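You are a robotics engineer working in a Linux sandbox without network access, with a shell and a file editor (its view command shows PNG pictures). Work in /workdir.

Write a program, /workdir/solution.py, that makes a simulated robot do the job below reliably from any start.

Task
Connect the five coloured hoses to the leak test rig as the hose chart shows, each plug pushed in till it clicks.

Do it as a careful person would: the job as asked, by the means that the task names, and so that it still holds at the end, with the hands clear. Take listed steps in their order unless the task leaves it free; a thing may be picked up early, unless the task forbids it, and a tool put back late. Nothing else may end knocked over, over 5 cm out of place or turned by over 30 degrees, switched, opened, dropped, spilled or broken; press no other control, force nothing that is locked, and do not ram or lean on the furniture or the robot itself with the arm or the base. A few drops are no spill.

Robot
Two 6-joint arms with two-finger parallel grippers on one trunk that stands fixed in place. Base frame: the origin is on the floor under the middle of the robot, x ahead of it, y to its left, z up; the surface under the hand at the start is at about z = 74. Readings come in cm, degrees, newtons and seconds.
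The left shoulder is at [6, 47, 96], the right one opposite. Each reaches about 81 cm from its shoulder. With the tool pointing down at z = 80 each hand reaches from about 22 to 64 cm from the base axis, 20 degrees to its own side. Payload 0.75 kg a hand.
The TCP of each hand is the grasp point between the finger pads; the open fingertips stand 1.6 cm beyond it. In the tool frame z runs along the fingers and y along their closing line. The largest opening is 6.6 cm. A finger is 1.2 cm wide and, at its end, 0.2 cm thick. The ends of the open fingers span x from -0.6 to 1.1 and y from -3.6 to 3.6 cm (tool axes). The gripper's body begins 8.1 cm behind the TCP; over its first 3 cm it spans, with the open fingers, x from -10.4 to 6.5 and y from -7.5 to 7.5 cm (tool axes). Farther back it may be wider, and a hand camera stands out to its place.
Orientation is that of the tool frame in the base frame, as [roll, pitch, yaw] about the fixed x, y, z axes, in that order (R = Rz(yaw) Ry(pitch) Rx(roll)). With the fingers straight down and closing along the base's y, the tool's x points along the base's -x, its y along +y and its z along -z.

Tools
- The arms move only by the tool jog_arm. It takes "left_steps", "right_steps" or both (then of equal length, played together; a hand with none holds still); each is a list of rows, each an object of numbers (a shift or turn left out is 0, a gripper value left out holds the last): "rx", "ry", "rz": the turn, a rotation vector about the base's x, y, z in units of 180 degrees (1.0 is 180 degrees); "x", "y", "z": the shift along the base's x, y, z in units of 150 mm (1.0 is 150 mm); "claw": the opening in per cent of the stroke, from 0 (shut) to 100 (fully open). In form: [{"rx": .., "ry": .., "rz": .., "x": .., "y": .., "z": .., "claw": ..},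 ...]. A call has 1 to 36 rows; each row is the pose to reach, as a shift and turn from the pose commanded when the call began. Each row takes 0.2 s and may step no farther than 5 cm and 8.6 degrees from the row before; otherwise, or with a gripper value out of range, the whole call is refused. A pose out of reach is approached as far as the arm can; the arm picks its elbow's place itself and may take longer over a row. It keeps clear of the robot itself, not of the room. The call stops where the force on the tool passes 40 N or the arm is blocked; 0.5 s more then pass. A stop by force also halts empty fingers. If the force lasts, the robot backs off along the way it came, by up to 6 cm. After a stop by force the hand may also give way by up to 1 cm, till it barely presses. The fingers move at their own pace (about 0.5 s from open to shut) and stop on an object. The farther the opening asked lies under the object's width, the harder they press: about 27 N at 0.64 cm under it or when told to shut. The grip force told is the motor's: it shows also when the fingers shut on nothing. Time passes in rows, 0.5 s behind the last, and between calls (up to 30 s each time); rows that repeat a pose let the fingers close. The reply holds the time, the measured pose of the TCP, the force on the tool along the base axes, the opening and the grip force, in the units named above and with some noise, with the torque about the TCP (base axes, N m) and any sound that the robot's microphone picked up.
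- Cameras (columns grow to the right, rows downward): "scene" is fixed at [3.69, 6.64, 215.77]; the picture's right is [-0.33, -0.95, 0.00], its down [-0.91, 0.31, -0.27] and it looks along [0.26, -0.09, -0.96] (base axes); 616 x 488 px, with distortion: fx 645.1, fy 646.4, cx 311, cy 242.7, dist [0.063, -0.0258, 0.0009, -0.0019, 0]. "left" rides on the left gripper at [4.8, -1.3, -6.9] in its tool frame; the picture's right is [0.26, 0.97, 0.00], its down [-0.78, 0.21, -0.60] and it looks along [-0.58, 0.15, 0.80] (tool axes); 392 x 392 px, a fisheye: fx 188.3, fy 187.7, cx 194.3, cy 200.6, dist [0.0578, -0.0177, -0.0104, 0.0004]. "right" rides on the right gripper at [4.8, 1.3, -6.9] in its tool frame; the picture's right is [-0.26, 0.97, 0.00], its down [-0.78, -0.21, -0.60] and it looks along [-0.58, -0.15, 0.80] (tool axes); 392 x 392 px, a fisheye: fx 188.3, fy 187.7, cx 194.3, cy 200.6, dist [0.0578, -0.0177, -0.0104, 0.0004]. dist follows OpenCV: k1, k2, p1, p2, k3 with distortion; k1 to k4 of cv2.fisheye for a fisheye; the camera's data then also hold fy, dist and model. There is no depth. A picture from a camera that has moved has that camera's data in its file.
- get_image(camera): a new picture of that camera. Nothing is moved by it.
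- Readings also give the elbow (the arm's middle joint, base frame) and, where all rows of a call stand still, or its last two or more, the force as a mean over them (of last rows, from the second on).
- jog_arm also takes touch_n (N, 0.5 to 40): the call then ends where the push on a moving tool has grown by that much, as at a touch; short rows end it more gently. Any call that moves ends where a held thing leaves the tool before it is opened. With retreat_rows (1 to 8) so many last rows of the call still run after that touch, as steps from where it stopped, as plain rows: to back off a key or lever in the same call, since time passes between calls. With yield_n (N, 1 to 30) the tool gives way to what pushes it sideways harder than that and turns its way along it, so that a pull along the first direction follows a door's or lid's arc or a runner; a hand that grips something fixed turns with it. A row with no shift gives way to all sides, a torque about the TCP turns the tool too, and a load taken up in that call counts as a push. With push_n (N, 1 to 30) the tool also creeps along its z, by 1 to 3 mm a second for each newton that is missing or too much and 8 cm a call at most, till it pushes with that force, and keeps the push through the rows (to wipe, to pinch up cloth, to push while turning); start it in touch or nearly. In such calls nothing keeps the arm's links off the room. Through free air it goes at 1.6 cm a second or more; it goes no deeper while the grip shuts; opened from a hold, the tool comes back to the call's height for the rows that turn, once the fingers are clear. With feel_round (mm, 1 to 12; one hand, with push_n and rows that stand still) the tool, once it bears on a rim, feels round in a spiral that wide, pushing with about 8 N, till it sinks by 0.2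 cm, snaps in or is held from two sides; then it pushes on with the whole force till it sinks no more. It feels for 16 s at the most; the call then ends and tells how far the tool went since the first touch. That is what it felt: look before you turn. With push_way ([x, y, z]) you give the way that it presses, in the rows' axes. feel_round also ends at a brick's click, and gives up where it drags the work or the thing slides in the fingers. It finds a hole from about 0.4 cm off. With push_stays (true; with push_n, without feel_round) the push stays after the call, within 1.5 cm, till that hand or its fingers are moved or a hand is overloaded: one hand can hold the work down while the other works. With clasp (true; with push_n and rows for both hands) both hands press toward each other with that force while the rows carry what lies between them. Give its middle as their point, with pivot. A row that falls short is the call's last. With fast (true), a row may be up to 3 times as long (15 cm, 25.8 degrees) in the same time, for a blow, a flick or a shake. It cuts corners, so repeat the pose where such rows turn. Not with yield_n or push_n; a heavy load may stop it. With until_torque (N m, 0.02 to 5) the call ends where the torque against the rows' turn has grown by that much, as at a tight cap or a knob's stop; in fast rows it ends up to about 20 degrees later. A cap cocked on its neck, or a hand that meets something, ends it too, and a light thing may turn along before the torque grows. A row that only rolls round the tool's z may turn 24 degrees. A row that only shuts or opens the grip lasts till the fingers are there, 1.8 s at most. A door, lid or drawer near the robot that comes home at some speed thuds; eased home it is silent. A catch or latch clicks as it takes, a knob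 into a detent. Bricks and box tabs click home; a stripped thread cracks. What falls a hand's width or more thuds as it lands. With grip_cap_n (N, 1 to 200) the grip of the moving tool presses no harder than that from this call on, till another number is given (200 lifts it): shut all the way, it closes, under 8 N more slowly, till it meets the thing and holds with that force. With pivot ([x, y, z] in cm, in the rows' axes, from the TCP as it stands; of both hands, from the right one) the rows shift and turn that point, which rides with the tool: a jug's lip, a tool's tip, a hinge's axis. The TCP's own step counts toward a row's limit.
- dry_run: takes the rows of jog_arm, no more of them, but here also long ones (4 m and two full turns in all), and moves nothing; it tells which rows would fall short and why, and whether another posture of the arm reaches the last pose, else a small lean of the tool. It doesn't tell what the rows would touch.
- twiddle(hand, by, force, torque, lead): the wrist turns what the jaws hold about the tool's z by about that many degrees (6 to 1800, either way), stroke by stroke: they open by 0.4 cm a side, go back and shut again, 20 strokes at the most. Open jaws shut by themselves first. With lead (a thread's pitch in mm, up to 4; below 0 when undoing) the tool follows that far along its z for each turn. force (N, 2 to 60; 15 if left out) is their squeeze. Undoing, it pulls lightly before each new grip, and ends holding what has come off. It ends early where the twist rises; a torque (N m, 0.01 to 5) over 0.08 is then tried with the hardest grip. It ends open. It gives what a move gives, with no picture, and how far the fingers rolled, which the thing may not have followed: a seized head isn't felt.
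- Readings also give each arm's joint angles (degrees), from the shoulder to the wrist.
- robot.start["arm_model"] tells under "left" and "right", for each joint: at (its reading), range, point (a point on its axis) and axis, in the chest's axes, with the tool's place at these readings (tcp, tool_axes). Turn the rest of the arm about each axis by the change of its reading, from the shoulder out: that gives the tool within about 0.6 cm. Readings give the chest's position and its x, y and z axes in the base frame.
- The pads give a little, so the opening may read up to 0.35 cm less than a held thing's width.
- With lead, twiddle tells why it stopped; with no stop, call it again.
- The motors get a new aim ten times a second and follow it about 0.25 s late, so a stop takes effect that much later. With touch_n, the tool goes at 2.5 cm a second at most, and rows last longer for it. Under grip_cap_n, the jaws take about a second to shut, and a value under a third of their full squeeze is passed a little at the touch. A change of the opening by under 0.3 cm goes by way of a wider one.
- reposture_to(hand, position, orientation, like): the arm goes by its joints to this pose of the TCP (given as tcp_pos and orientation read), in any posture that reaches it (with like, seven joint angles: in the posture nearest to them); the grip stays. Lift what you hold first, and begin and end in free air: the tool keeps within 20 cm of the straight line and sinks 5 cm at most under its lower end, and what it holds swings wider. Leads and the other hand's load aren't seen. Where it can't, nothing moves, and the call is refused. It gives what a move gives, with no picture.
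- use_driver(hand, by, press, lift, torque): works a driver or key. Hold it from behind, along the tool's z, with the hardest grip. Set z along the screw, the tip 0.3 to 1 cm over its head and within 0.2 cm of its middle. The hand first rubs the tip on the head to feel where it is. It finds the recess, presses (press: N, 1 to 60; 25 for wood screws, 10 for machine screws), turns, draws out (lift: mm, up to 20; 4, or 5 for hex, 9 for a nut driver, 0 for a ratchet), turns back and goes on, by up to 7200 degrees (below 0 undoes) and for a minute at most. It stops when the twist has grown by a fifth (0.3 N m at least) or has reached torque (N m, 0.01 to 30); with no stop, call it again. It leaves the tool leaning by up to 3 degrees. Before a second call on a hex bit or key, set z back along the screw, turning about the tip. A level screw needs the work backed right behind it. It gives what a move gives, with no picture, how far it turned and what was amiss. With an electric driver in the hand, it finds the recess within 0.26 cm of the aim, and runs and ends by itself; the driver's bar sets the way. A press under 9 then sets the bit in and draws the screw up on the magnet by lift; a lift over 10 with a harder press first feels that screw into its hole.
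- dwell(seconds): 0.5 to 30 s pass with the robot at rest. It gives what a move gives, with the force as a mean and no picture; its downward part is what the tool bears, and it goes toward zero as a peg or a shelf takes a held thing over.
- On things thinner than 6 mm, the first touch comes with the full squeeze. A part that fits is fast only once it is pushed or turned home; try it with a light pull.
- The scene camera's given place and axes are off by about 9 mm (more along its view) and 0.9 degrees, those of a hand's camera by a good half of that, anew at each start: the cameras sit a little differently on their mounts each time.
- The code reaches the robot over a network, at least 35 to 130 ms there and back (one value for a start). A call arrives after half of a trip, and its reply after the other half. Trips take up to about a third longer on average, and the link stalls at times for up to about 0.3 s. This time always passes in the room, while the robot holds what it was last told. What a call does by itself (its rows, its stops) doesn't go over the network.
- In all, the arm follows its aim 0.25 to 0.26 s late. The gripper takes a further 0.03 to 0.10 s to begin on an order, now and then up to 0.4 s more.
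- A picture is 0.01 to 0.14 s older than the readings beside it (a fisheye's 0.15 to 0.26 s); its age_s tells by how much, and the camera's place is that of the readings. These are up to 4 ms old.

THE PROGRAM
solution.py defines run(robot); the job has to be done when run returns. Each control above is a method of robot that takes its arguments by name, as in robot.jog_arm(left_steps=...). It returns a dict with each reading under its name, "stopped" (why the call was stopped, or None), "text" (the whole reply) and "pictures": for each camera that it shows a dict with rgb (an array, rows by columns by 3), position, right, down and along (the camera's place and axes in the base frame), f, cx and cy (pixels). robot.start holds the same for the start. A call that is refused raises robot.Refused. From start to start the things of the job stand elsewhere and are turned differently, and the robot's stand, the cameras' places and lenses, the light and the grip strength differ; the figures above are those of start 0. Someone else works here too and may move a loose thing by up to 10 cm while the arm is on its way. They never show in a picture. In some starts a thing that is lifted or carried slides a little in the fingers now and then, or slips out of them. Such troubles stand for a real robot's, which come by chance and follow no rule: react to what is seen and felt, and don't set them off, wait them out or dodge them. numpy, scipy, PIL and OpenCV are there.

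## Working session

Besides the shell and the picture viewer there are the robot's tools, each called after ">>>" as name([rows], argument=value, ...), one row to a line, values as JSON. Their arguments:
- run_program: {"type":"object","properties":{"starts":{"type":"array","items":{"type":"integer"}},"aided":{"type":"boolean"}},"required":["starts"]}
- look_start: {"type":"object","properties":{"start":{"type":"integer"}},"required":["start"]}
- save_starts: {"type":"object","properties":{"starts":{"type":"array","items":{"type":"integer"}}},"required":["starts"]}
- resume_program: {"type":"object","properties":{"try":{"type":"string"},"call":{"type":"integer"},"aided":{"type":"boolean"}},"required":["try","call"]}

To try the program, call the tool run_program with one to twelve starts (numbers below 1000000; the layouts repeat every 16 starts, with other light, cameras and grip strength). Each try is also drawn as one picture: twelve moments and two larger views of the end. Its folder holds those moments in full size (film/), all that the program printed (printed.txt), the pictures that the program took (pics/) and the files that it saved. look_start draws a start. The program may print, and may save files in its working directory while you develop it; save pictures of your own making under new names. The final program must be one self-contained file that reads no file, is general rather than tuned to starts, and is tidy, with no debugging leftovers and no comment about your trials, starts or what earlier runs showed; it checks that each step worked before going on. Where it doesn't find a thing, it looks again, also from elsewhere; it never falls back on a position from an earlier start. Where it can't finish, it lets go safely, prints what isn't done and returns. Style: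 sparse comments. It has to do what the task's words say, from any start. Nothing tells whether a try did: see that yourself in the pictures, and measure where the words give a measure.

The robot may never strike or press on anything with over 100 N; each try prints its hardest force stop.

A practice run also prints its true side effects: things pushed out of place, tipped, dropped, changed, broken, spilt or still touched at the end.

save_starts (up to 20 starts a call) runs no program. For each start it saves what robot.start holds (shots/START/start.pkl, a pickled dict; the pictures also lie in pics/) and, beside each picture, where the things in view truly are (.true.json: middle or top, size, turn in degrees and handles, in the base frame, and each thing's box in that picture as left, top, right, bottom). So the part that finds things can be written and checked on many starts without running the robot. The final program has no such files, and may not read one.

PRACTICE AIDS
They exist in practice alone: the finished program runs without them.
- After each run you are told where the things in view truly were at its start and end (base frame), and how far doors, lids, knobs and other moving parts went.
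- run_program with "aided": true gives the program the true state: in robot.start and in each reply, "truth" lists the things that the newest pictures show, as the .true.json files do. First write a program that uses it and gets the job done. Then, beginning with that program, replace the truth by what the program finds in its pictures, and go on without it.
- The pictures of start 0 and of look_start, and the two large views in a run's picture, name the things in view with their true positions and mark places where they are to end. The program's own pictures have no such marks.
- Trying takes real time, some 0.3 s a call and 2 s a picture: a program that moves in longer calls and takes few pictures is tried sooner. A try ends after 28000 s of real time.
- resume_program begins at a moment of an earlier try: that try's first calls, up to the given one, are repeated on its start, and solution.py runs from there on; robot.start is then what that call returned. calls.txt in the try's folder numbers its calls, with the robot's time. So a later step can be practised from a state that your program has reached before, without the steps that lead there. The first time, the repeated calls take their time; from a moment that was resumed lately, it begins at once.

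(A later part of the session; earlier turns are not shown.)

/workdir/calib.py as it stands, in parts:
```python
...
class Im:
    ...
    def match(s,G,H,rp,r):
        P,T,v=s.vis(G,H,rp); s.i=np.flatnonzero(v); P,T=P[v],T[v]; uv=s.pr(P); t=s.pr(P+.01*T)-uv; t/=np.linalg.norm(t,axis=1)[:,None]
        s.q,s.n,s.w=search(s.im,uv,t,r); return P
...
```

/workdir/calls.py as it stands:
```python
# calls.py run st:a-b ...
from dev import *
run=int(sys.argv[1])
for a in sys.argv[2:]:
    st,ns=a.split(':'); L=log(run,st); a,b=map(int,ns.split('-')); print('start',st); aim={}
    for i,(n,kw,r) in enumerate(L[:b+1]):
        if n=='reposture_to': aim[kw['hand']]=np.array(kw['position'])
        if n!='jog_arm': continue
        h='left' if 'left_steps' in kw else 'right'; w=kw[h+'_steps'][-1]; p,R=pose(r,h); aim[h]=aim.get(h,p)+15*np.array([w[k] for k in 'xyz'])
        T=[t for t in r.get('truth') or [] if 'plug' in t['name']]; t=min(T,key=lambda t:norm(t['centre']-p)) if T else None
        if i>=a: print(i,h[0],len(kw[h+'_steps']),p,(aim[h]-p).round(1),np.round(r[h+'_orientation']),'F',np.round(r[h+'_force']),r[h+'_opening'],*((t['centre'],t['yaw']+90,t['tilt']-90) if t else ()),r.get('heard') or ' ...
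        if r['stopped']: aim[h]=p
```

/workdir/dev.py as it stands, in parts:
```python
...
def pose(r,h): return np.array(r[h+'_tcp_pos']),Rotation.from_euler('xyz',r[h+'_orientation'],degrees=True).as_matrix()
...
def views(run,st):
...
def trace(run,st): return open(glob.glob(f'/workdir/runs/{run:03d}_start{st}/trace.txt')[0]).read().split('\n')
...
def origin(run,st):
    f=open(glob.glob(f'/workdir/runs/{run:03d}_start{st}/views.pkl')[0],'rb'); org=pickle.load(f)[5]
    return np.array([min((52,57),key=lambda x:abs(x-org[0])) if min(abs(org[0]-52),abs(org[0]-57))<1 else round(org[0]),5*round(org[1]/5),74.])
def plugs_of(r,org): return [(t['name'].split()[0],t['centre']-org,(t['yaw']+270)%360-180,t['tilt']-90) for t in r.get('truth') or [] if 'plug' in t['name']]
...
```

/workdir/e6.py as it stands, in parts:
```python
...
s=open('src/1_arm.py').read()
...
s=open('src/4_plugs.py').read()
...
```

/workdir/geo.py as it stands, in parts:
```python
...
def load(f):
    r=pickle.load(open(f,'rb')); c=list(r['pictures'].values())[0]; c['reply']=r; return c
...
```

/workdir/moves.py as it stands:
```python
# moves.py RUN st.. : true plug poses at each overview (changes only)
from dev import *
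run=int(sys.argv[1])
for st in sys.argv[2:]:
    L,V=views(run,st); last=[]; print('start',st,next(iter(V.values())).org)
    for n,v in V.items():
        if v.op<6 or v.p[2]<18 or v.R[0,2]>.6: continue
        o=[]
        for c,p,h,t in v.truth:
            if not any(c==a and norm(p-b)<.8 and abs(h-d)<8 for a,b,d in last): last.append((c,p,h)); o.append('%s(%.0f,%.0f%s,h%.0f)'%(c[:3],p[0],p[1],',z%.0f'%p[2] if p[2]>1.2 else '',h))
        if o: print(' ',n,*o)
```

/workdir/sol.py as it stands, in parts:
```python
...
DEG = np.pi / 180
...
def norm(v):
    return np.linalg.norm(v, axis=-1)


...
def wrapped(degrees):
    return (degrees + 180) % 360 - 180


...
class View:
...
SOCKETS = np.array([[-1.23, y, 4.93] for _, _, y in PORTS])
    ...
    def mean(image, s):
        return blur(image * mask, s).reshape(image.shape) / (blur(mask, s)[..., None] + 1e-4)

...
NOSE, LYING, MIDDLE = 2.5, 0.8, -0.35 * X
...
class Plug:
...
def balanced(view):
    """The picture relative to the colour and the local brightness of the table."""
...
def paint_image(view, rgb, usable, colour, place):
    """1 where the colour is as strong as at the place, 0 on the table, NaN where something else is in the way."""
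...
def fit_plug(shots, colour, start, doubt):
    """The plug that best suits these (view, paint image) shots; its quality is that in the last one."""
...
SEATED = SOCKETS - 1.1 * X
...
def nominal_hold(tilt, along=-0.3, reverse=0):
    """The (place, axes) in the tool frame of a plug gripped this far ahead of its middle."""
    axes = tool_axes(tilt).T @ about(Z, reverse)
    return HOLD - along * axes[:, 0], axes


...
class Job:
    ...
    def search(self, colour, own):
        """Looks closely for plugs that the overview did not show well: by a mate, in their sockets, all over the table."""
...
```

View /workdir/runs/015_start120/film.png

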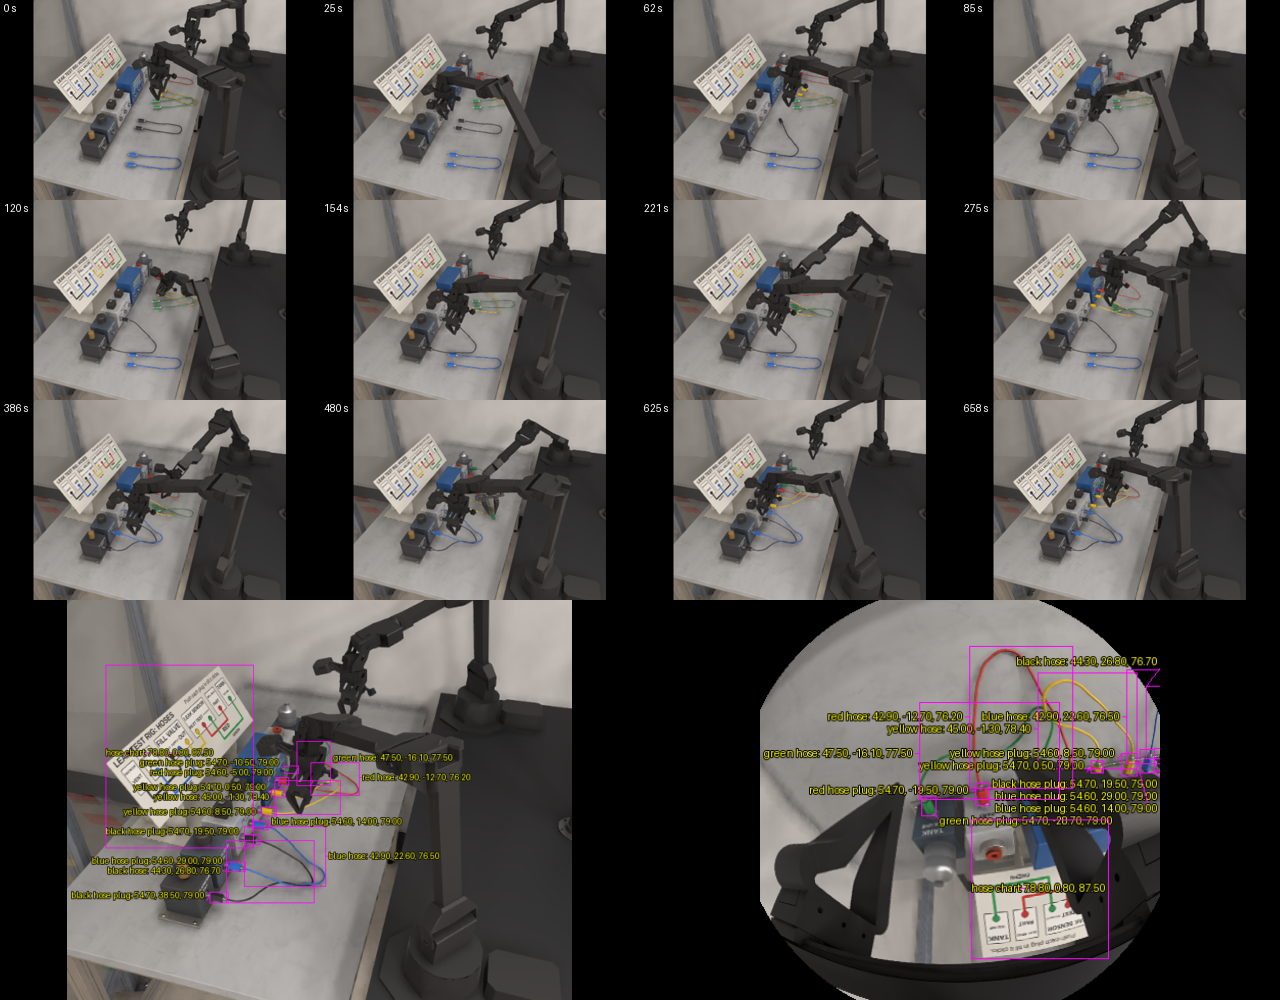

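```bash
cd /workdir && sed -n '/^ 32[4-9]/,/^ 42[5-9]/p' runs/015_start120/trace.txt | grep -v overview | cut -c1-170 | grep -v "look left" | head -60; python calls.py 15 120:328-340 | cut -c1-200; python moves.py 15 120
```

```text
 324   look right 0.73 True p [-17.26 -25.06  21.07] e [-0.14  0.59 -0.39] [ 3.11  0.04 -3.4 ] op 6.57
 324  < choose green
 324  > connect ((green[-23.25   0.3    0.79] h117 p0 r2 q0.67))
 328    look right 0.84 True p [-21.74  -3.16  11.98] e [-0.12  0.54 -0.77] [ 2.35  0.52 -3.15] op 6.57
 328   < examine (green[-23.31   0.18   0.85] h118 p-2 r7 q0.86, V0.84)
 328   > pick (right, green[-23.31   0.18   0.85] h118 p-2 r7 q0.86, V0.84, G[3.0, 30.0, 117.6, 0.0, -0.3, 0.0, 0.0, 0.0])
 331    look right 0.71 True p [-20.24  -4.89  10.11] e [ 0.15  0.22 -0.53] [ 3.13  0.31 -3.95] op 6.57
 337   ! pick Failed('the green plug was not gripped well')
 337  ! connect Failed('the green plug was not gripped well')
 337  > let_go (right)
 345   look right 0.70 True p [-17.48 -25.26  21.37] e [-0.12  0.57 -0.41] [ 3.06  0.1  -3.28] op 6.6
 345  < choose green
 345  > connect ((green[-24.     2.14   0.77] h118 p0 r-4 q0.67))
 349    look right 0.84 True p [-23.22  -3.29  11.11] e [-0.13  0.74 -0.67] [ 2.12  0.52 -3.55] op 6.6
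 349   < examine (green[-23.96   2.09   0.8 ] h118 p0 r3 q0.84, V0.84)
 349   > pick (right, green[-23.96   2.09   0.8 ] h118 p0 r3 q0.84, V0.84, G[3.0, 35.0, 117.9, 0.0, -0.3, 0.0, 0.0, 0.0])
 352    look right 0.72 True p [-20.25  -3.83   9.83] e [ 0.27  0.24 -0.47] [ 2.84  0.29 -3.99] op 6.6
 358   ! pick Failed('the green plug was not gripped well')
 358  ! connect Failed('the green plug was not gripped well')
 358  > let_go (right)
 366   look right 0.67 True p [-17.58 -25.39  21.5 ] e [-0.1   0.59 -0.32] [ 3.07  0.27 -3.37] op 6.6
 366  < choose green
 366  > connect ((green[-24.43   2.1    0.79] h121 p1 r4 q0.68))
 370    look right 0.78 True p [-22.41  -1.22  11.98] e [-0.05  0.6  -0.7 ] [ 2.34  0.78 -3.19] op 6.6
 370   < examine (green[-24.41   2.04   0.83] h120 p-2 r5 q0.86, V0.78)
 370   > pick (right, green[-24.41   2.04   0.83] h120 p-2 r5 q0.86, V0.78, G[3.0, 30.0, 119.9, 0.0, -0.3, 0.0, 0.0, 0.0])
 373    look right 0.70 True p [-21.04  -2.86   9.98] e [ 0.27  0.32 -0.51] [ 3.08  0.61 -3.67] op 6.6
 379   ! pick Failed('the green plug was not gripped well')
 379  ! connect Failed('the green plug was not gripped well')
 379  > let_go (right)
 387   look right 0.70 True p [-17.65 -25.29  21.4 ] e [-0.08  0.64 -0.35] [ 2.95  0.26 -3.5 ] op 6.6
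 387  < choose green
 387  > connect ((green[-24.35   2.06   0.8 ] h120 p-0 r0 q0.66))
 391    look right 0.80 True p [-22.41  -1.46  12.06] e [-0.03  0.66 -0.67] [ 2.28  0.91 -3.33] op 6.6
 391   < examine (green[-24.33   2.04   0.84] h119 p0 r4 q0.85, V0.80)
 391   < plan_tug (5.55, G[3.4, 0.0, -75.5, 0.0, -1.0, 180.0, 0.3, 0.0], 10.90)
 391   > tug (right, green[-24.33   2.04   0.84] h119 p0 r4 q0.85, V0.80, G[3.4, 0.0, -75.5, 0.0, -1.0, 180.0, 0.3, 0.0], 10.90)
 394    look right 0.61 True p [-18.74  -8.2    9.85] e [-0.1   0.69 -0.44] [ 1.94  0.54 -3.38] op 6.6
 401    > let_go (right)
 409   look right 0.66 True p [-16.86 -25.56  21.57] e [-0.06  0.69 -0.27] [ 2.9   0.36 -3.54] op 6.6
 409  < choose green
 409  > connect ((green[-22.3   -1.02   0.8 ] h124 p0 r-3 q0.68))
 413    look right 0.84 True p [-19.71  -4.47  11.26] e [-0.03  0.7  -0.53] [ 2.27  0.62 -3.52] op 6.6
 413   < examine (green[-22.2   -1.02   0.84] h124 p0 r5 q0.83, V0.84)
 413   < plan_tug (3.58, G[3.0, 15.0, 123.8, 0.0, -0.3, 0.0, 0.3, 0.0], 5.50)
 413   > pick (right, green[-22.2   -1.02   0.84] h124 p0 r5 q0.83, V0.84, G[3.0, 30.0, 123.8, 0.0, -0.3, 0.0, 0.0, 0.0])
 416    look right 0.68 True p [-18.54  -5.88   9.84] e [ 0.2   0.35 -0.26] [ 2.86  0.74 -3.95] op 6.6
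 425    look right 0.74 True p [-20.52  -3.14   8.66] e [ 0.26  0.63 -0.37] [ 2.61  0.93 -4.07] op 1.66
start 120
329 r 18 [36.91  0.33 84.62] [0.3 0.8 1. ] [180.  27. -60.] F [-8. -9.  1.] 6.57 [33.8, 5.2, 74.8] -65.0 1  
332 r 1 [36.99  0.49 84.64] [0.2 0.6 1. ] [-180.   28.  -60.] F [ -8. -11.   2.] 0.0 [33.8, 5.2, 74.8] -65.0 1  
333 r 6 [35.28  2.54 78.12] [0.1 0.9 1.1] [179.  27. -59.] F [-6. -8.  3.] 0.0 [33.8, 5.2, 74.8] -65.0 1  
334 r 1 [35.29  2.63 78.12] [0.1 0.8 1.1] [179.  27. -59.] F [ -9. -10.   2.] 3.0 [33.8, 5.2, 74.8] -65.0 1  
335 r 2 [34.91  3.17 77.26] [0.2 0.9 1. ] [179.  27. -59.] F [-5. -8.  3.] 3.0 [33.8, 5.2, 74.8] -65.0 1  
336 r 1 [34.67  3.55 76.33] [0.1 1.  1. ] [179.  27. -59.] F [ -7. -11.   4.] 3.0 [33.8, 5.2, 74.8] -66.0 1  
337 r 1 [34.72  3.62 76.37] [0.1 0.9 1. ] [178.  27. -59.] F [ -7. -11.   4.] 0.0 [33.1, 7.0, 74.8] -64.0 1  
338 r 1 [34.71  3.63 76.37] [0.1 0.9 1. ] [179.  27. -59.] F [-4. -7.  3.] 2.79 [33.1, 7.0, 74.8] -63.0 1  
339 r 8 [37.42 -1.38 86.42] [0.5 0.1 2.1] [178.  27. -59.] F [ 9. 11. -2.] 2.79 [33.1, 7.0, 74.8] -63.0 1  
340 r 17 [ 39.95 -20.28  95.64] [ 0.5 -0.   1.6] [-177.    8. -176.] F [ 0.  0. -5.] 6.6 [54.7, -19.5, 79.0] 1.0 0  
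start 120 [57.  5. 74.]
  13 bla(-9,14,h7) bla(-8,9,h7) blu(-13,36,h11) blu(-12,31,h11) yel(-12,-14,h-4) yel(-13,-19,h-9) red(-6,-30,h-2) red(-6,-36,h-2) gre(-13,-3,h24) gre(-11,-8,h26)
  45 bla(-2,34,z5,h-1) bla(-8,9,h-50)
  77 bla(-2,14,z5,h0)
  111 yel(-2,4,z5,h0) yel(-13,-20,h-33)
  146 yel(-2,-5,z5,h2) gre(-14,0,h-149) gre(-12,-4,h167)
  184 red(-2,-10,z5,h1) red(-6,-36,h-46)
  216 red(-2,-24,z5,h1)
  251 blu(-8,41,h70) blu(-2,9,z5,h-1)
  282 blu(-2,24,z5,h0)
  322 gre(-23,0,h-65) gre(-2,-34,z5,h-180)
  343 gre(-24,2,h-63)
  407 gre(-22,-1,h-55)
```

```bash
cd /workdir && cat sheet.py tops.py pushes.py; python pushes.py 15 102 112 113 114 115 117 118 119 120 121 123 125 | tail -40
```

```text
# sheet.py run st:n,n st:n ...
from dev import *
run=int(sys.argv[1]); ims=[]
for a in sys.argv[2:]:
    st,ns=a.split(':'); L=log(run,st)
    for n in map(int,ns.split(',')):
        while L[n][0]!='get_image': n-=1
        ims.append(tag(flip(gam(list(L[n][2]['pictures'].values())[0]['rgb'],.85)),f'{st}:{n}'))
save('a',grid(ims,min(4,len(ims))) if len(ims)>2 else up(grid(ims,len(ims)),1.7))
# tops.py RUN st:n,n,.. : top views made of the overview ending at call n
from dev import *
run=int(sys.argv[1]); ims=[]
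for a in sys.argv[2:]:
    st,ns=a.split(':'); L,V=views(run,st)
    for n in map(int,ns.split(',')):
        ks=sorted(k for k in V if k<=n)[-2:]
        ims.append(tag(gam(topview([V[k] for k in ks],x0=-36,x1=2,y0=-46,y1=42,s=6),.85),f'{st}:{n}'))
save('a',grid(ims,3 if len(ims)>4 else 2))
from dev import *
import re
run=int(sys.argv[1]); A=[]; verb=sys.argv[2]=='v'
for st in sys.argv[2+verb:]:
    L,V=views(run,st); org=origin(run,st); rows=[]; seat=[]
    for l in trace(run,st):
        m=re.match(r'\s*(\d+)\s+(.*)',l)
        if not m: continue
        n,t=int(m[1]),m[2]
        if t.startswith('> insert'): port=int(t[-2]); col=t.split(',')[1].strip(); k=0
        if t.startswith('> press_home'): port=None
        if t.startswith('< fit_held'): fh=t[11:]
        if t.startswith('> push'): n0=n; contact=np.array(re.search(r'\[(.*?)\]',t)[1].split(),float)
        if t.startswith('< push') and port is not None:
            v=V[max(x for x in V if x<n0)]; h=v.h; ok='True' in t; tr=lambda i:min(plugs_of(L[i][2],org),key=lambda q:norm(q[1]-SEATED[port]))
            a=tr(n0); e=tr(n-1); p0=pose(v.last,h)[0]; est=v.p+pose(L[n0][2],h)[0]-p0-contact
            if ok: seat.append(tr(n+2)[1]-SEATED[port])
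            rows.append((n0,h[0],port,k,ok,a[1]-SOCKETS[port]+NOSE*X,a[2],a[3],est,e[1]-SOCKETS[port]+NOSE*X,n-1-n0,v.match,fh[-5:-1],v.op)); k+=1
    b=np.median(seat,0); print('start',st,'bias',b,'first try %d/%d'%(sum(r[4] for r in rows if r[3]==0),sum(r[3]==0 for r in rows)))
    for r in rows:
        A.append(np.r_[r[4],r[5]-b,r[6],r[7],r[8],r[10]])
        if verb and not r[4] and r[3]<3: print(' ',*r[:4],(r[5]-b).round(1),'h%d p%d'%r[6:8],'est',r[8].round(1),'end',(r[9]-b).round(1),r[10],'m%.2f'%r[11],*r[12:])
A=np.array(A)
for ok in(1,0): B=A[A[:,0]==ok,1:]; print(ok,len(B),np.median(B,0),1.48*np.median(abs(B-np.median(B,0)),0))
start 102 bias [0.03 0.   0.07] first try 9/10
start 112 bias [0.03 0.   0.07] first try 10/10
start 113 bias [0.03 0.   0.07] first try 8/10
start 114 bias [0.03 0.   0.07] first try 4/10
start 115 bias [0.03 0.   0.07] first try 9/10
start 117 bias [0.03 0.   0.07] first try 10/10
start 118 bias [0.03 0.   0.07] first try 9/10
start 119 bias [0.03 0.   0.07] first try 6/10
start 120 bias [0.03 0.   0.07] first try 9/10
start 121 bias [0.03 0.   0.07] first try 9/10
start 123 bias [0.03 0.   0.07] first try 9/10
start 125 bias [0.03 0.   0.07] first try 8/10
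1 120 [-0.4   0.    0.    0.   -1.   -0.4  -0.01  0.02  4.  ] [0.15 0.15 0.15 0.   0.   0.07 0.07 0.06 0.  ]
0 28 [-0.4   0.    0.05  0.   -1.   -0.4  -0.03  0.05  2.  ] [0.15 0.15 0.22 1.48 1.48 0.06 0.09 0.12 0.  ]
```

```bash
cd /workdir && cat > t46.py <<'E'
# all picks: triangulated z, single-view z, outcome
from dev import *
import re
from multiprocessing import Pool
def job(a):
    run,st=a; T=trace(run,st); todo=[]; out=[]
    for i,l in enumerate(T):
        m=re.search(r'> pick \((\w+), (\w+)\[(.*?)\] h(\S+) p(\S+) r(\S+)',l)
        if m and 'look' in T[i+1]: todo.append((int(l.split()[0]),int(T[i+1].split()[0]),m,'True' in T[i+1],next((t for t in T[i+1:i+10] if 'fit_held' in t or '!' in t or 'put_down' in t),''),l))
    L,V=views(run,st)
    for a,b,m,placed,res,l in todo:
        above,view=V[a],V[b]; above.usable=above.free; view.usable=view.free; colour=m[2]
        plug=Plug(colour,np.r_[list(map(float,m[3].split())),float(m[6]),float(m[5]),float(m[4])],1)
        shots=[(s,paint_image(s,balanced(s),s.usable,colour,plug.p)) for s in (above,view)]
        both=fit_plug(shots,colour,plug.pose,[1,1,.6,15,8,10]); close=fit_plug(shots[-1:],colour,both.pose,[.4,.4,.05,15,1,2])
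        one=fit_plug(shots[-1:],colour,close.pose,[1,1,1,15,1,2])
        tr=min((t for t in view.truth if t[0]==colour),key=lambda t:norm(t[1]-plug.p),default=None)
        out.append(dict(key=(run,st,b),colour=colour,plug=plug.pose,both=both.pose,close=close.pose,one=one.pose,q=close.quality,tr=tr,res=res,match=view.match,placed=placed,eye=view.eye,aeye=above.eye,l=l))
    return out
if __name__=='__main__':
    J=[(run,d.split('start')[1]) for run in map(int,sys.argv[1:]) for d in sorted(glob.glob(f'runs/{run:03d}_start*'))]
    pickle.dump(sum(Pool(2).map(job,J),[]),open('PK.pkl','wb'))
E
OMP_NUM_THREADS=1 python t46.py 14 15; python - <<'E'
from dev import *
P=pickle.load(open('PK.pkl','rb'))
A=np.array([[p['tr'][1][2],p['close'][2],p['one'][2],p['plug'][5],p['match']] for p in P if p['tr'] is not None])
print(len(A),'true z pct',np.percentile(A[:,0],[0,50,90,95,99,100]))
for k in (1,2): print(np.percentile(A[:,k]-A[:,0],[1,5,25,50,75,95,99]))
for p in P:
    if p['tr'] is not None and p['key'][:2]!=(14,'102') and (abs(p['close'][2]-.8)>.35 or '!' in p['res'] and 'stopped' not in p['res'] or p['tr'][1][2]>1): print(p['key'],p['colour'],'h%.0f'%p['plug'][5],'z true %.2f tri %.2f one %.2f'%(p['tr'][1][2],p['close'][2],p['one'][2]),'q%.2f m%.2f'%(p['q'],p['match']),p['res'][8:70].strip())
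E
```

```text
291 true z pct [0.8  0.8  0.8  0.9  1.11 1.4 ]
[-1.05 -0.37 -0.19 -0.07 -0.01  0.08  0.34]
[-0.95 -0.69 -0.33 -0.18 -0.05  0.14  0.41]
(14, '100', 476) green h60 z true 0.80 tri 0.36 one -0.15 q0.68 m0.80 < fit_held (([-0.21 -0.03  1.61]), 3.55)
(14, '104', 392) green h91 z true 0.80 tri 0.57 one 0.68 q0.36 m0.82 pick Failed('the green plug was not gripped well')
(14, '104', 498) green h71 z true 0.80 tri 0.20 one 0.11 q0.67 m0.81 < fit_held (([-0.32 -0.02  2.01]), 1.89)
(14, '110', 314) green h-2 z true 0.80 tri 0.93 one 0.85 q0.41 m0.77 pick Failed('the green plug was not gripped well')
(14, '111', 193) yellow h-60 z true 0.80 tri 0.41 one 0.09 q0.56 m0.84 < fit_held (([-0.27  0.05  1.94]), 3.66)
(14, '97', 361) green h13 z true 1.30 tri 1.00 one 1.04 q0.60 m0.78 pick Failed('the green plug was not gripped well')
(14, '97', 406) green h9 z true 1.20 tri 1.15 one 1.15 q0.62 m0.79 insert Failed('the right arm stopped: stopped in row 8 (right
(15, '102', 75) blue h55 z true 0.80 tri 0.41 one 0.41 q0.58 m0.83 < fit_held (([-0.21 -0.    1.63]), 4.23)
(15, '113', 136) black h-11 z true 0.80 tri 1.15 one 0.56 q0.20 m0.78 pick Failed('the black plug is no longer there')
(15, '113', 151) black h-11 z true 0.80 tri 1.14 one 0.93 q0.13 m0.76 pick Failed('the black plug is no longer there')
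(15, '114', 139) black h-36 z true 0.80 tri 0.76 one 0.75 q0.62 m0.74 pick Failed('the black plug was not gripped well')
(15, '114', 456) green h52 z true 0.80 tri 0.40 one -0.08 q0.66 m0.79 < fit_held (([-0.25  0.01  1.44]), 4.05)
(15, '117', 58) blue h56 z true 0.80 tri 1.46 one 1.42 q0.76 m0.73 < fit_held (([-0.34 -0.03  1.62]), 4.74)
(15, '118', 85) black h28 z true 0.80 tri 0.44 one 0.47 q0.64 m0.80 < fit_held (([-0.29 -0.03  1.69]), 3.68)
(15, '118', 227) red h-83 z true 0.80 tri 0.43 one 0.53 q0.62 m0.68 < fit_held (([-0.32  0.01  1.48]), 4.33)
(15, '118', 258) red h-90 z true 0.80 tri 0.44 one 0.38 q0.58 m0.71 < fit_held (([-0.22  0.    1.79]), 4.73)
(15, '118', 340) green h66 z true 0.80 tri 0.42 one 0.11 q0.69 m0.79 pick Failed('the right arm stopped: stopped in row 7 (right h
(15, '118', 363) green h83 z true 0.80 tri 0.16 one -0.09 q0.55 m0.67 pick Failed('the right arm stopped: stopped in row 5 (right h
(15, '120', 331) green h118 z true 0.80 tri 0.95 one 0.39 q0.69 m0.71 pick Failed('the green plug was not gripped well')
(15, '120', 352) green h118 z true 0.80 tri 0.85 one 0.38 q0.69 m0.72 pick Failed('the green plug was not gripped well')
(15, '120', 373) green h120 z true 0.80 tri 0.75 one 0.65 q0.73 m0.70 pick Failed('the green plug was not gripped well')
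(15, '120', 416) green h124 z true 0.80 tri 1.24 one 1.24 q0.64 m0.68 < fit_held (([-0.45  0.06  1.79]), 3.08)
(15, '121', 380) green h77 z true 1.40 tri 1.08 one 1.09 q0.56 m0.82 < fit_held (([-0.59  0.02  1.48]), 3.59)
(15, '123', 342) green h66 z true 1.10 tri 0.77 one 0.75 q0.58 m0.80 < fit_held (([-0.29  0.01  1.62]), 4.37)
(15, '125', 448) green h13 z true 0.90 tri 0.65 one 0.62 q0.32 m0.81 pick Failed('the green plug was not gripped well')
(15, '125', 467) green h28 z true 0.90 tri 0.76 one 0.61 q0.56 m0.81 pick Failed('the green plug was not gripped well')
```

```bash
cd /workdir && python - <<'E'
from dev import *
P=pickle.load(open('PK.pkl','rb'))
for p in P:
    if p['key'][:2]==(15,'120') and p['key'][2]>290 or abs(p['plug'][5])>78 and p['tr'] is not None: print(p['key'],'h%.0f'%p['plug'][5],'plug',p['plug'][:3]-p['tr'][1],'close',p['close'][:3]-p['tr'][1],p['close'][3:].round(),'m%.2f'%p['match'],p['res'][8:50].strip())
E
python calls.py 15 120:350-358 120:414-423| cut -c1-200; python sheet.py 15 120:328,331,352,416 113:133,136 125:448,467
```

```text
(14, '102', 237) h-83 plug [ 0.05 -0.13  0.04] close [ 0.19 -0.1  -0.24] [ -1.   1. -84.] m0.68 insert Failed('the right arm stopped: sto
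(14, '102', 259) h-86 plug [-0.04 -0.13  0.02] close [ 0.08 -0.05 -0.28] [  2.   8. -87.] m0.70 < fit_held (([-0.26  0.02  1.62]), 4.16)
(14, '102', 291) h-88 plug [-0.03 -0.21  0.01] close [ 0.05 -0.13 -0.27] [ -1.   0. -89.] m0.60 < fit_held (([-0.29  0.03  1.52]), 4.43)
(14, '104', 392) h91 plug [ 0.48 -0.29  0.02] close [ 0.46 -0.27 -0.23] [ 8. -2. 92.] m0.82 pick Failed('the green plug was not gripp
(14, '108', 345) h83 plug [0.08 0.07 0.01] close [ 0.07  0.08 -0.16] [ 4. 32. 80.] m0.79 < fit_held (([0.11 0.01 1.27]), 3.09)
(14, '110', 271) h-81 plug [-0.05 -0.08  0.08] close [ 0.04 -0.03  0.02] [  3.  15. -78.] m0.77 < fit_held (([-0.04 -0.02  1.43]), 4.37)
(15, '102', 252) h-84 plug [-0.07 -0.19  0.02] close [-0.   -0.15 -0.24] [  0.   1. -84.] m0.66 < fit_held (([-0.44  0.03  1.43]), 4.64)
(15, '102', 284) h-89 plug [-0.02 -0.09  0.  ] close [ 0.13 -0.14 -0.22] [ -1.  -0. -90.] m0.63 < fit_held (([-0.33  0.02  1.68]), 4.49)
(15, '118', 227) h-83 plug [-0.01 -0.15  0.02] close [-0.03 -0.12 -0.37] [  2.  -8. -84.] m0.68 < fit_held (([-0.32  0.01  1.48]), 4.33)
(15, '118', 258) h-90 plug [-0.05 -0.1   0.02] close [ 0.17 -0.22 -0.36] [  1.  -9. -90.] m0.71 < fit_held (([-0.22  0.    1.79]), 4.73)
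(15, '118', 363) h83 plug [ 0.1   0.08 -0.01] close [ 0.02 -0.06 -0.64] [14. -6. 83.] m0.67 pick Failed('the right arm stopped: stopp
(15, '118', 386) h92 plug [ 0.1   0.05 -0.1 ] close [ 0.12  0.05 -0.29] [ 4. 11. 92.] m0.80 < fit_held (([-0.14 -0.03  1.4 ]), 3.25)
(15, '120', 291) h-12 plug [ 0.06 -0.04 -0.02] close [ 0.08  0.04 -0.12] [  7.  -4. -13.] m0.86 < fit_held (([-0.27  0.01  1.65]), 4.09)
(15, '120', 331) h118 plug [-0.11 -0.02  0.05] close [ 0.28 -1.28  0.15] [ 18.   4. 114.] m0.71 pick Failed('the green plug was not gripp
(15, '120', 352) h118 plug [-0.06  0.09  0.  ] close [ 0.37 -1.34  0.05] [ 12.   3. 115.] m0.72 pick Failed('the green plug was not gripp
(15, '120', 373) h120 plug [-0.01  0.04  0.03] close [ 0.33 -0.85 -0.05] [  8.  12. 116.] m0.70 pick Failed('the green plug was not gripp
(15, '120', 416) h124 plug [0.   0.08 0.04] close [ 0.48 -1.29  0.44] [ 17.   4. 120.] m0.68 < fit_held (([-0.45  0.06  1.79]), 3.08)
start 120
350 r 19 [36.82  1.45 84.31] [0.3 0.7 1.2] [-180.   33.  -59.] F [-9. -9.  2.] 6.6 [33.1, 7.0, 74.8] -63.0 1  
353 r 1 [36.84  1.52 84.31] [0.3 0.6 1.2] [-180.   33.  -59.] F [-6. -7.  2.] 0.0 [33.1, 7.0, 74.8] -63.0 1  
354 r 6 [34.74  4.07 78.14] [0.2 0.8 1.1] [179.  32. -59.] F [ -8. -10.   3.] 0.0 [33.1, 7.0, 74.8] -63.0 1  
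355 r 1 [34.75  4.16 78.07] [0.2 0.7 1.2] [179.  32. -59.] F [ -7. -11.   2.] 3.0 [33.1, 7.0, 74.8] -63.0 1  
356 r 2 [34.24  4.83 76.99] [0.2 0.8 1.2] [179.  32. -59.] F [ -6. -10.   3.] 3.0 [33.1, 7.0, 74.8] -63.0 1  
357 r 1 [34.    5.24 76.11] [0.2 0.9 1.2] [179.  32. -59.] F [ -8. -11.   4.] 3.0 [33.1, 7.0, 74.8] -63.0 1  
358 r 1 [34.12  5.45 76.27] [0.1 0.7 1.1] [179.  32. -59.] F [-5. -7.  3.] 0.0 [32.9, 8.2, 75.1] -68.0 8  
start 120
414 r 19 [38.62 -0.71 84.09] [0.2 0.5 1.2] [180.  28. -54.] F [ -9. -10.   1.] 6.6 [34.8, 3.9, 74.8] -55.0 0  
417 r 1 [38.7  -0.6  84.12] [0.1 0.4 1.2] [-180.   28.  -53.] F [-5. -6.  2.] 0.0 [34.8, 3.9, 74.8] -55.0 0  
418 r 6 [36.51  1.7  78.14] [0.1 0.7 1. ] [179.  27. -52.] F [ -8. -10.   3.] 0.0 [34.8, 3.9, 74.8] -55.0 0  
419 r 1 [36.54  1.8  78.15] [0.  0.6 1. ] [179.  27. -52.] F [-10. -10.   3.] 3.0 [34.8, 3.9, 74.8] -55.0 0  
420 r 3 [35.93  2.27 76.92] [-0.1  0.4  0.8] [179.  27. -52.] F [-2. -3.  2.] 3.0 [34.8, 3.9, 74.8] -55.0 0  
421 r 2 [35.62  2.53 76.1 ] [0.1 0.8 1. ] [179.  27. -53.] F [ -8. -11.   3.] 3.0 [34.8, 3.9, 74.8] -55.0 0  
422 r 1 [35.63  2.6  76.07] [0.1 0.8 1.1] [179.  27. -53.] F [-6. -9.  3.] 1.66 [35.0, 4.0, 74.8] -56.0 0  
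423 r 7 [36.57  1.8  82.98] [0.8 0.4 2.8] [178.  27. -53.] F [ 0.  1. -6.] 1.66 [35.8, 3.2, 81.8] -55.0 0  
```

View /workdir/v/a.png

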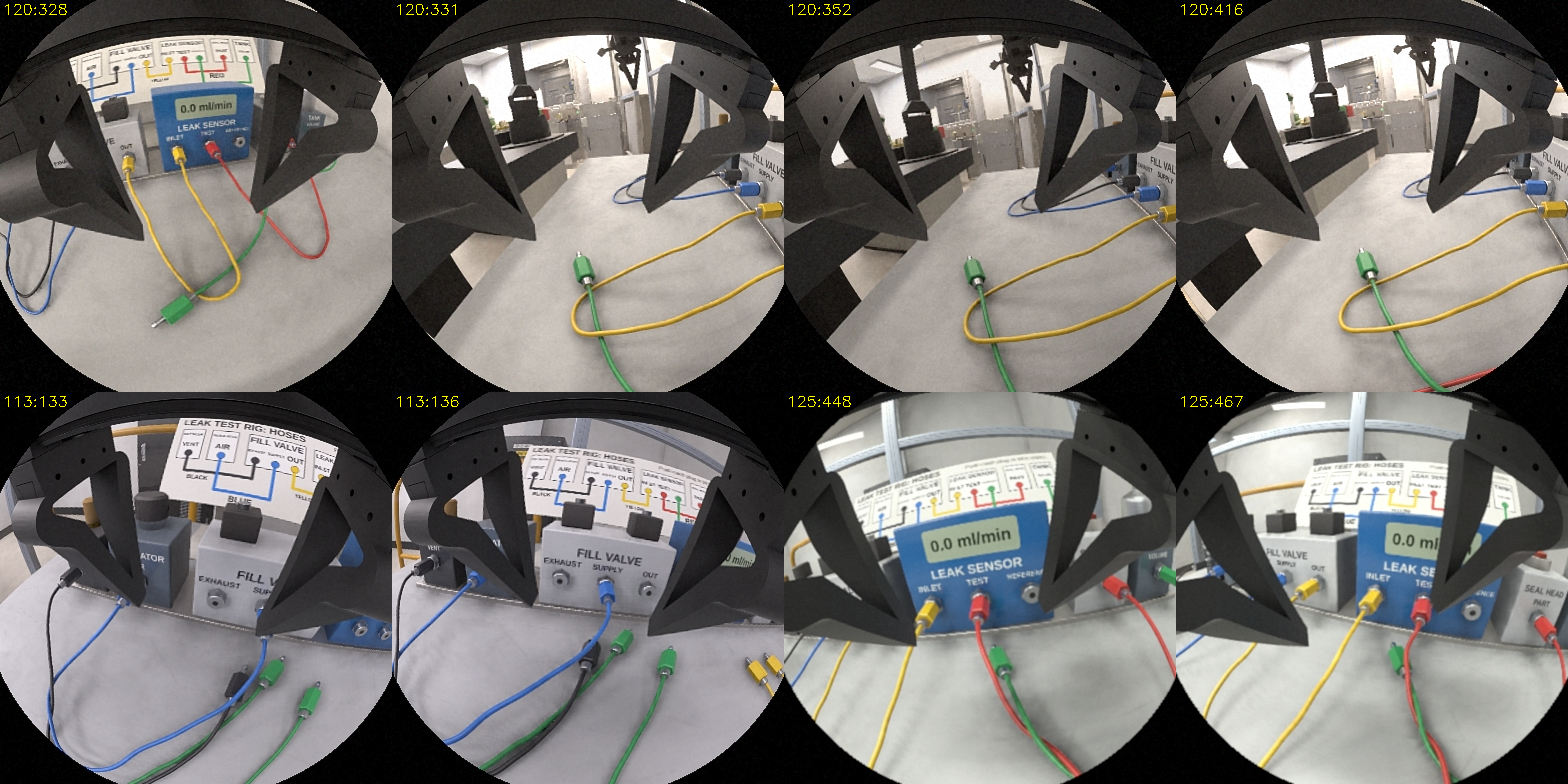

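```bash
cd /workdir && cat > t47.py <<'E'
from dev import *
import re
P=pickle.load(open('PK.pkl','rb')); A=[]
for p in P:
    m=re.search(r'fit_held \(\(\[(.*?)\]\), (\S+)\)',p['res'])
    if not m or p['tr'] is None or p['tr'][1][2]>.85 or float(m[2])<2.5 or p['close'][2]>1.15: continue
    g=eval(p['l'][p['l'].index('G[')+1:].split(']')[0]+']'); tilt,along,lift=g[1],g[4],g[6]
    pl,ax=nominal_hold(tilt,along); d=(np.array(m[1].split(),float)-(pl-lift*ax[:,2]))@ax
    A.append([d[0],d[2],p['close'][2]-.8,p['one'][2]-.8,abs(g[2]),g[3],tilt,p['match'],'left' in p['l']])
A=np.array(A); print(len(A)); print('along',np.percentile(A[:,0],[1,5,25,50,75,95,99])); print('vert',np.percentile(A[:,1],[1,5,25,50,75,95,99]))
print(np.corrcoef(A.T)[:2])
for lo,hi in((-2,-.35),(-.35,-.2),(-.2,-.1),(-.1,0),(0,1)):
    m=(A[:,2]>lo)&(A[:,2]<=hi); print(lo,hi,m.sum(),A[m,:2].mean(0),A[m,:2].std(0))
for lo,hi in((-1,15),(15,35),(35,55),(55,75),(75,180)):
    m=(A[:,4]>lo)&(A[:,4]<=hi); print(lo,hi,m.sum(),A[m,:4].mean(0),A[m,:4].std(0))
E
python t47.py
```

```text
217
along [-0.44 -0.26 -0.06  0.03  0.13  0.26  0.52]
vert [-0.43 -0.32 -0.18 -0.07  0.02  0.13  0.27]
[[ 1.   -0.24 -0.24 -0.12  0.08  0.22 -0.09 -0.03 -0.21]
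 [-0.24  1.    0.44  0.26 -0.12 -0.03 -0.04 -0.09  0.28]]
-2 -0.35 7 [ 0.17 -0.31] [0.08 0.14]
-0.35 -0.2 28 [ 0.14 -0.19] [0.14 0.11]
-0.2 -0.1 48 [ 0.03 -0.1 ] [0.19 0.12]
-0.1 0 85 [ 0.01 -0.05] [0.17 0.15]
0 1 49 [-0.01 -0.01] [0.19 0.14]
-1 15 63 [ 0.04 -0.09 -0.05 -0.18] [0.18 0.13 0.08 0.21]
15 35 71 [ 0.01 -0.04 -0.07 -0.12] [0.2  0.17 0.1  0.18]
35 55 49 [ 0.03 -0.07 -0.08 -0.16] [0.13 0.11 0.11 0.21]
55 75 20 [ 0.   -0.12 -0.17 -0.3 ] [0.19 0.19 0.14 0.27]
75 180 14 [ 0.13 -0.17 -0.2  -0.37] [0.17 0.16 0.14 0.17]
```

```bash
cd /workdir && python pushes.py 15 v 113 114 119 125; cat > t48.py <<'E'
# per start and hand: true minus believed nose offset before each push
from dev import *
import re
for run in map(int,sys.argv[1:]):
  for d in sorted(glob.glob(f'runs/{run:03d}_start*')):
    st=d.split('start')[1]; L,V=views(run,st); org=origin(run,st); E={'left':[],'right':[]}
    for l in trace(run,st):
        m=re.match(r'\s*(\d+)\s+(.*)',l)
        if not m: continue
        n,t=int(m[1]),m[2]
        if t.startswith('> insert'): port=int(t[-2])
        if t.startswith('> press_home'): port=None
        if t.startswith('> push'): n0=n; contact=np.array(re.search(r'\[(.*?)\]',t)[1].split(),float)
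        if t.startswith('< push') and port is not None:
            v=V[max(x for x in V if x<n0)]; h=v.h
            a=min(plugs_of(L[n0][2],org),key=lambda q:norm(q[1]-SEATED[port])); est=v.p+pose(L[n0][2],h)[0]-pose(v.last,h)[0]-contact
            hd=wrapped(2*a[2])/2; nose=a[1]+NOSE*np.array([1,np.sin(hd*DEG),0])-SOCKETS[port]-[.03,0,.07]
            E[h].append(np.r_[nose[1:],a[3],'True' in t])
    print(run,st,*['%s %d/%d y%5.2f z%5.2f p%4.1f sd %.2f %.2f |'%(h[0],sum(x[3] for x in e),len(e),*np.mean(e,0)[:3],*np.std(e,0)[:2]) for h,e in E.items()])
E
python t48.py 14 15
```

```text
start 113 bias [0.03 0.   0.07] first try 8/10
  106 l 0 0 [-0.2  0.2  0. ] h2 p-1 est [-0.5  0.1 -0.1] end [-0.   0.1 -0.1] 2 m0.75 4.35 1.72
  238 r 4 0 [-0.3  0.  -0.2] h0 p-2 est [-0.4  0.1 -0.1] end [-0.   0.2 -0.2] 2 m0.71 4.11 1.72
  248 r 4 1 [-0.4 -0.1  0.2] h-1 p-2 est [-0.4 -0.1  0.1] end [-0.   0.3 -0.1] 2 m0.71 4.19 1.72
  258 r 4 2 [-0.4 -0.2  0.1] h0 p-2 est [-0.4 -0.1  0.1] end [-0.   0.2 -0.3] 2 m0.71 4.12 1.72
start 114 bias [0.03 0.   0.07] first try 4/10
  35 l 3 0 [-0.3  0.  -0.1] h1 p-1 est [-0.4 -0.  -0. ] end [-0.  -0.3 -0.4] 2 m0.77 5.25 1.7
  76 l 1 0 [-0.3  0.2 -0.2] h1 p-1 est [-0.5  0.2 -0.1] end [-0.  -0.1 -0.5] 2 m0.78 4.76 1.7
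  203 l 2 0 [-0.5  0.   0.1] h0 p0 est [-0.3  0.1  0. ] end [-0.  -0.2 -0.2] 2 m0.69 4.25 1.5
  247 l 4 0 [-0.  -0.1 -0.2] h-3 p-3 est [-0.4 -0.1  0.1] end [-0.  -0.4 -0.7] 2 m0.67 2.14 1.47
  291 r 5 0 [-0.3  0.1  0.1] h-1 p-2 est [-0.3  0.   0.2] end [-0.   0.3 -0.2] 2 m0.81 4.24 1.7
  301 r 5 1 [-0.4  0.   0.2] h-1 p-2 est [-0.4  0.   0.2] end [-0.   0.2 -0.2] 2 m0.81 4.25 1.7
  311 r 5 2 [-0.6 -0.1  0. ] h-1 p-2 est [-0.6 -0.1  0.1] end [-0.   0.2 -0.2] 2 m0.81 4.29 1.7
  356 r 6 0 [-0.5 -0.1  0. ] h0 p-1 est [-0.5 -0.1 -0. ] end [-0.   0.2 -0.1] 2 m0.80 5.09 1.7
start 119 bias [0.03 0.   0.07] first try 6/10
  35 l 3 0 [-0.3  0.   0. ] h0 p0 est [-0.4 -0.   0.1] end [-0.  -0.3 -0.3] 2 m0.76 4.89 1.69
  112 l 0 0 [-0.2  0.1 -0.1] h3 p-1 est [-0.5 -0.1  0. ] end [-0.   0.1 -0.4] 2 m0.74 4.21 1.69
  229 l 4 0 [-0.3 -0.1  0.2] h-2 p-1 est [-0.4 -0.1  0.2] end [-0.  -0.2 -0.1] 2 m0.67 4.24 1.48
  409 r 9 0 [-0.3  0.  -0.1] h0 p0 est [-0.4  0.  -0. ] end [-0.   0.  -0.4] 2 m0.82 3.51 1.69
start 125 bias [0.03 0.   0.07] first try 8/10
  60 l 3 0 [-0.4 -0.3  0. ] h0 p-1 est [-0.5 -0.3  0. ] end [-0.  -0.2 -0.1] 2 m0.78 5.35 1.72
  135 l 0 0 [-0.1  0.1  0.5] h2 p-3 est [-0.3 -0.   0.2] end [ 0.5 -0.1  0.2] 2 m0.72 2.74 1.68
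  145 l 0 1 [-0.4  0.   0.3] h3 p-3 est [-0.4 -0.  -0.1] end [ 0.2 -0.1  0.2] 2 m0.72 2.87 1.68
1 40 [-0.4   0.    0.05  0.   -1.   -0.4  -0.06  0.02  4.  ] [0.15 0.07 0.07 1.48 0.   0.08 0.07 0.08 0.  ]
0 19 [-0.3   0.    0.    0.   -1.   -0.41 -0.03  0.05  2.  ] [0.15 0.15 0.15 1.48 1.48 0.07 0.08 0.12 0.  ]
14 100 l 5/5 y-0.01 z-0.06 p-0.8 sd 0.10 0.10 | r 5/5 y-0.09 z-0.02 p-1.4 sd 0.04 0.15 |
14 102 l 4/4 y 0.07 z-0.05 p 0.0 sd 0.07 0.05 | r 5/6 y 0.02 z 0.18 p-1.2 sd 0.04 0.09 |
14 103 l 5/5 y-0.02 z 0.06 p-1.2 sd 0.16 0.14 | r 5/5 y-0.07 z 0.02 p-0.2 sd 0.05 0.04 |
14 104 l 5/6 y-0.00 z 0.00 p-1.2 sd 0.10 0.08 | r 5/7 y 0.10 z-0.04 p-1.0 sd 0.08 0.22 |
14 105 l 5/6 y 0.06 z 0.00 p-0.3 sd 0.07 0.06 | r 5/5 y-0.08 z 0.04 p-1.4 sd 0.07 0.05 |
14 106 l 4/5 y 0.05 z 0.04 p-0.6 sd 0.06 0.15 | r 6/7 y-0.04 z 0.09 p-0.9 sd 0.11 0.06 |
14 108 l 5/6 y 0.06 z-0.03 p-1.0 sd 0.15 0.09 | r 5/5 y 0.05 z-0.06 p-0.2 sd 0.08 0.14 |
14 109 l 4/5 y-0.04 z 0.18 p-1.0 sd 0.10 0.07 | r 6/8 y 0.05 z-0.05 p-1.2 sd 0.10 0.10 |
14 110 l 5/5 y 0.05 z 0.04 p-1.0 sd 0.10 0.10 | r 5/6 y-0.01 z-0.05 p-0.5 sd 0.03 0.11 |
14 111 l 4/4 y 0.09 z 0.05 p-0.8 sd 0.08 0.09 | r 6/7 y 0.00 z 0.03 p-0.9 sd 0.11 0.18 |
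14 97 l 4/5 y 0.00 z 0.08 p-0.6 sd 0.12 0.07 | r 6/6 y-0.06 z 0.03 p-1.3 sd 0.08 0.07 |
14 98 l 5/7 y-0.02 z-0.24 p-3.0 sd 0.05 0.35 | r 5/5 y-0.00 z 0.06 p-1.2 sd 0.05 0.08 |
15 102 l 4/4 y 0.03 z 0.00 p-0.5 sd 0.07 0.12 | r 6/7 y 0.07 z 0.07 p-0.7 sd 0.10 0.10 |
15 112 l 4/4 y-0.03 z 0.05 p-0.5 sd 0.10 0.11 | r 6/6 y 0.04 z 0.05 p-0.8 sd 0.13 0.05 |
15 113 l 4/5 y 0.11 z 0.06 p-1.0 sd 0.14 0.15 | r 6/9 y-0.05 z 0.04 p-1.4 sd 0.08 0.12 |
15 114 l 5/9 y 0.00 z 0.00 p-0.6 sd 0.12 0.14 | r 5/9 y-0.08 z 0.13 p-1.7 sd 0.09 0.12 |
15 115 l 4/5 y-0.07 z 0.04 p-1.0 sd 0.11 0.10 | r 6/6 y 0.01 z 0.05 p-1.2 sd 0.09 0.10 |
15 117 l 5/5 y 0.05 z 0.02 p-1.0 sd 0.07 0.12 | r 5/5 y 0.05 z 0.00 p-0.8 sd 0.06 0.06 |
15 118 l 4/4 y 0.06 z 0.00 p-0.8 sd 0.15 0.14 | r 6/7 y-0.00 z-0.07 p-0.3 sd 0.07 0.10 |
15 119 l 5/8 y-0.01 z 0.06 p-0.6 sd 0.13 0.10 | r 5/6 y-0.04 z 0.03 p-0.7 sd 0.05 0.11 |
15 120 l 5/5 y 0.04 z 0.02 p-1.2 sd 0.06 0.10 | r 5/6 y-0.02 z 0.10 p-0.8 sd 0.08 0.10 |
15 121 l 5/5 y 0.03 z-0.02 p-0.4 sd 0.12 0.16 | r 5/9 y 0.04 z 0.16 p-1.1 sd 0.07 0.16 |
15 123 l 4/4 y-0.04 z 0.05 p-1.0 sd 0.04 0.05 | r 6/7 y 0.02 z 0.01 p-0.7 sd 0.09 0.06 |
15 125 l 4/7 y 0.02 z 0.19 p-2.3 sd 0.16 0.20 | r 6/6 y-0.12 z 0.00 p-1.0 sd 0.08 0.06 |
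```

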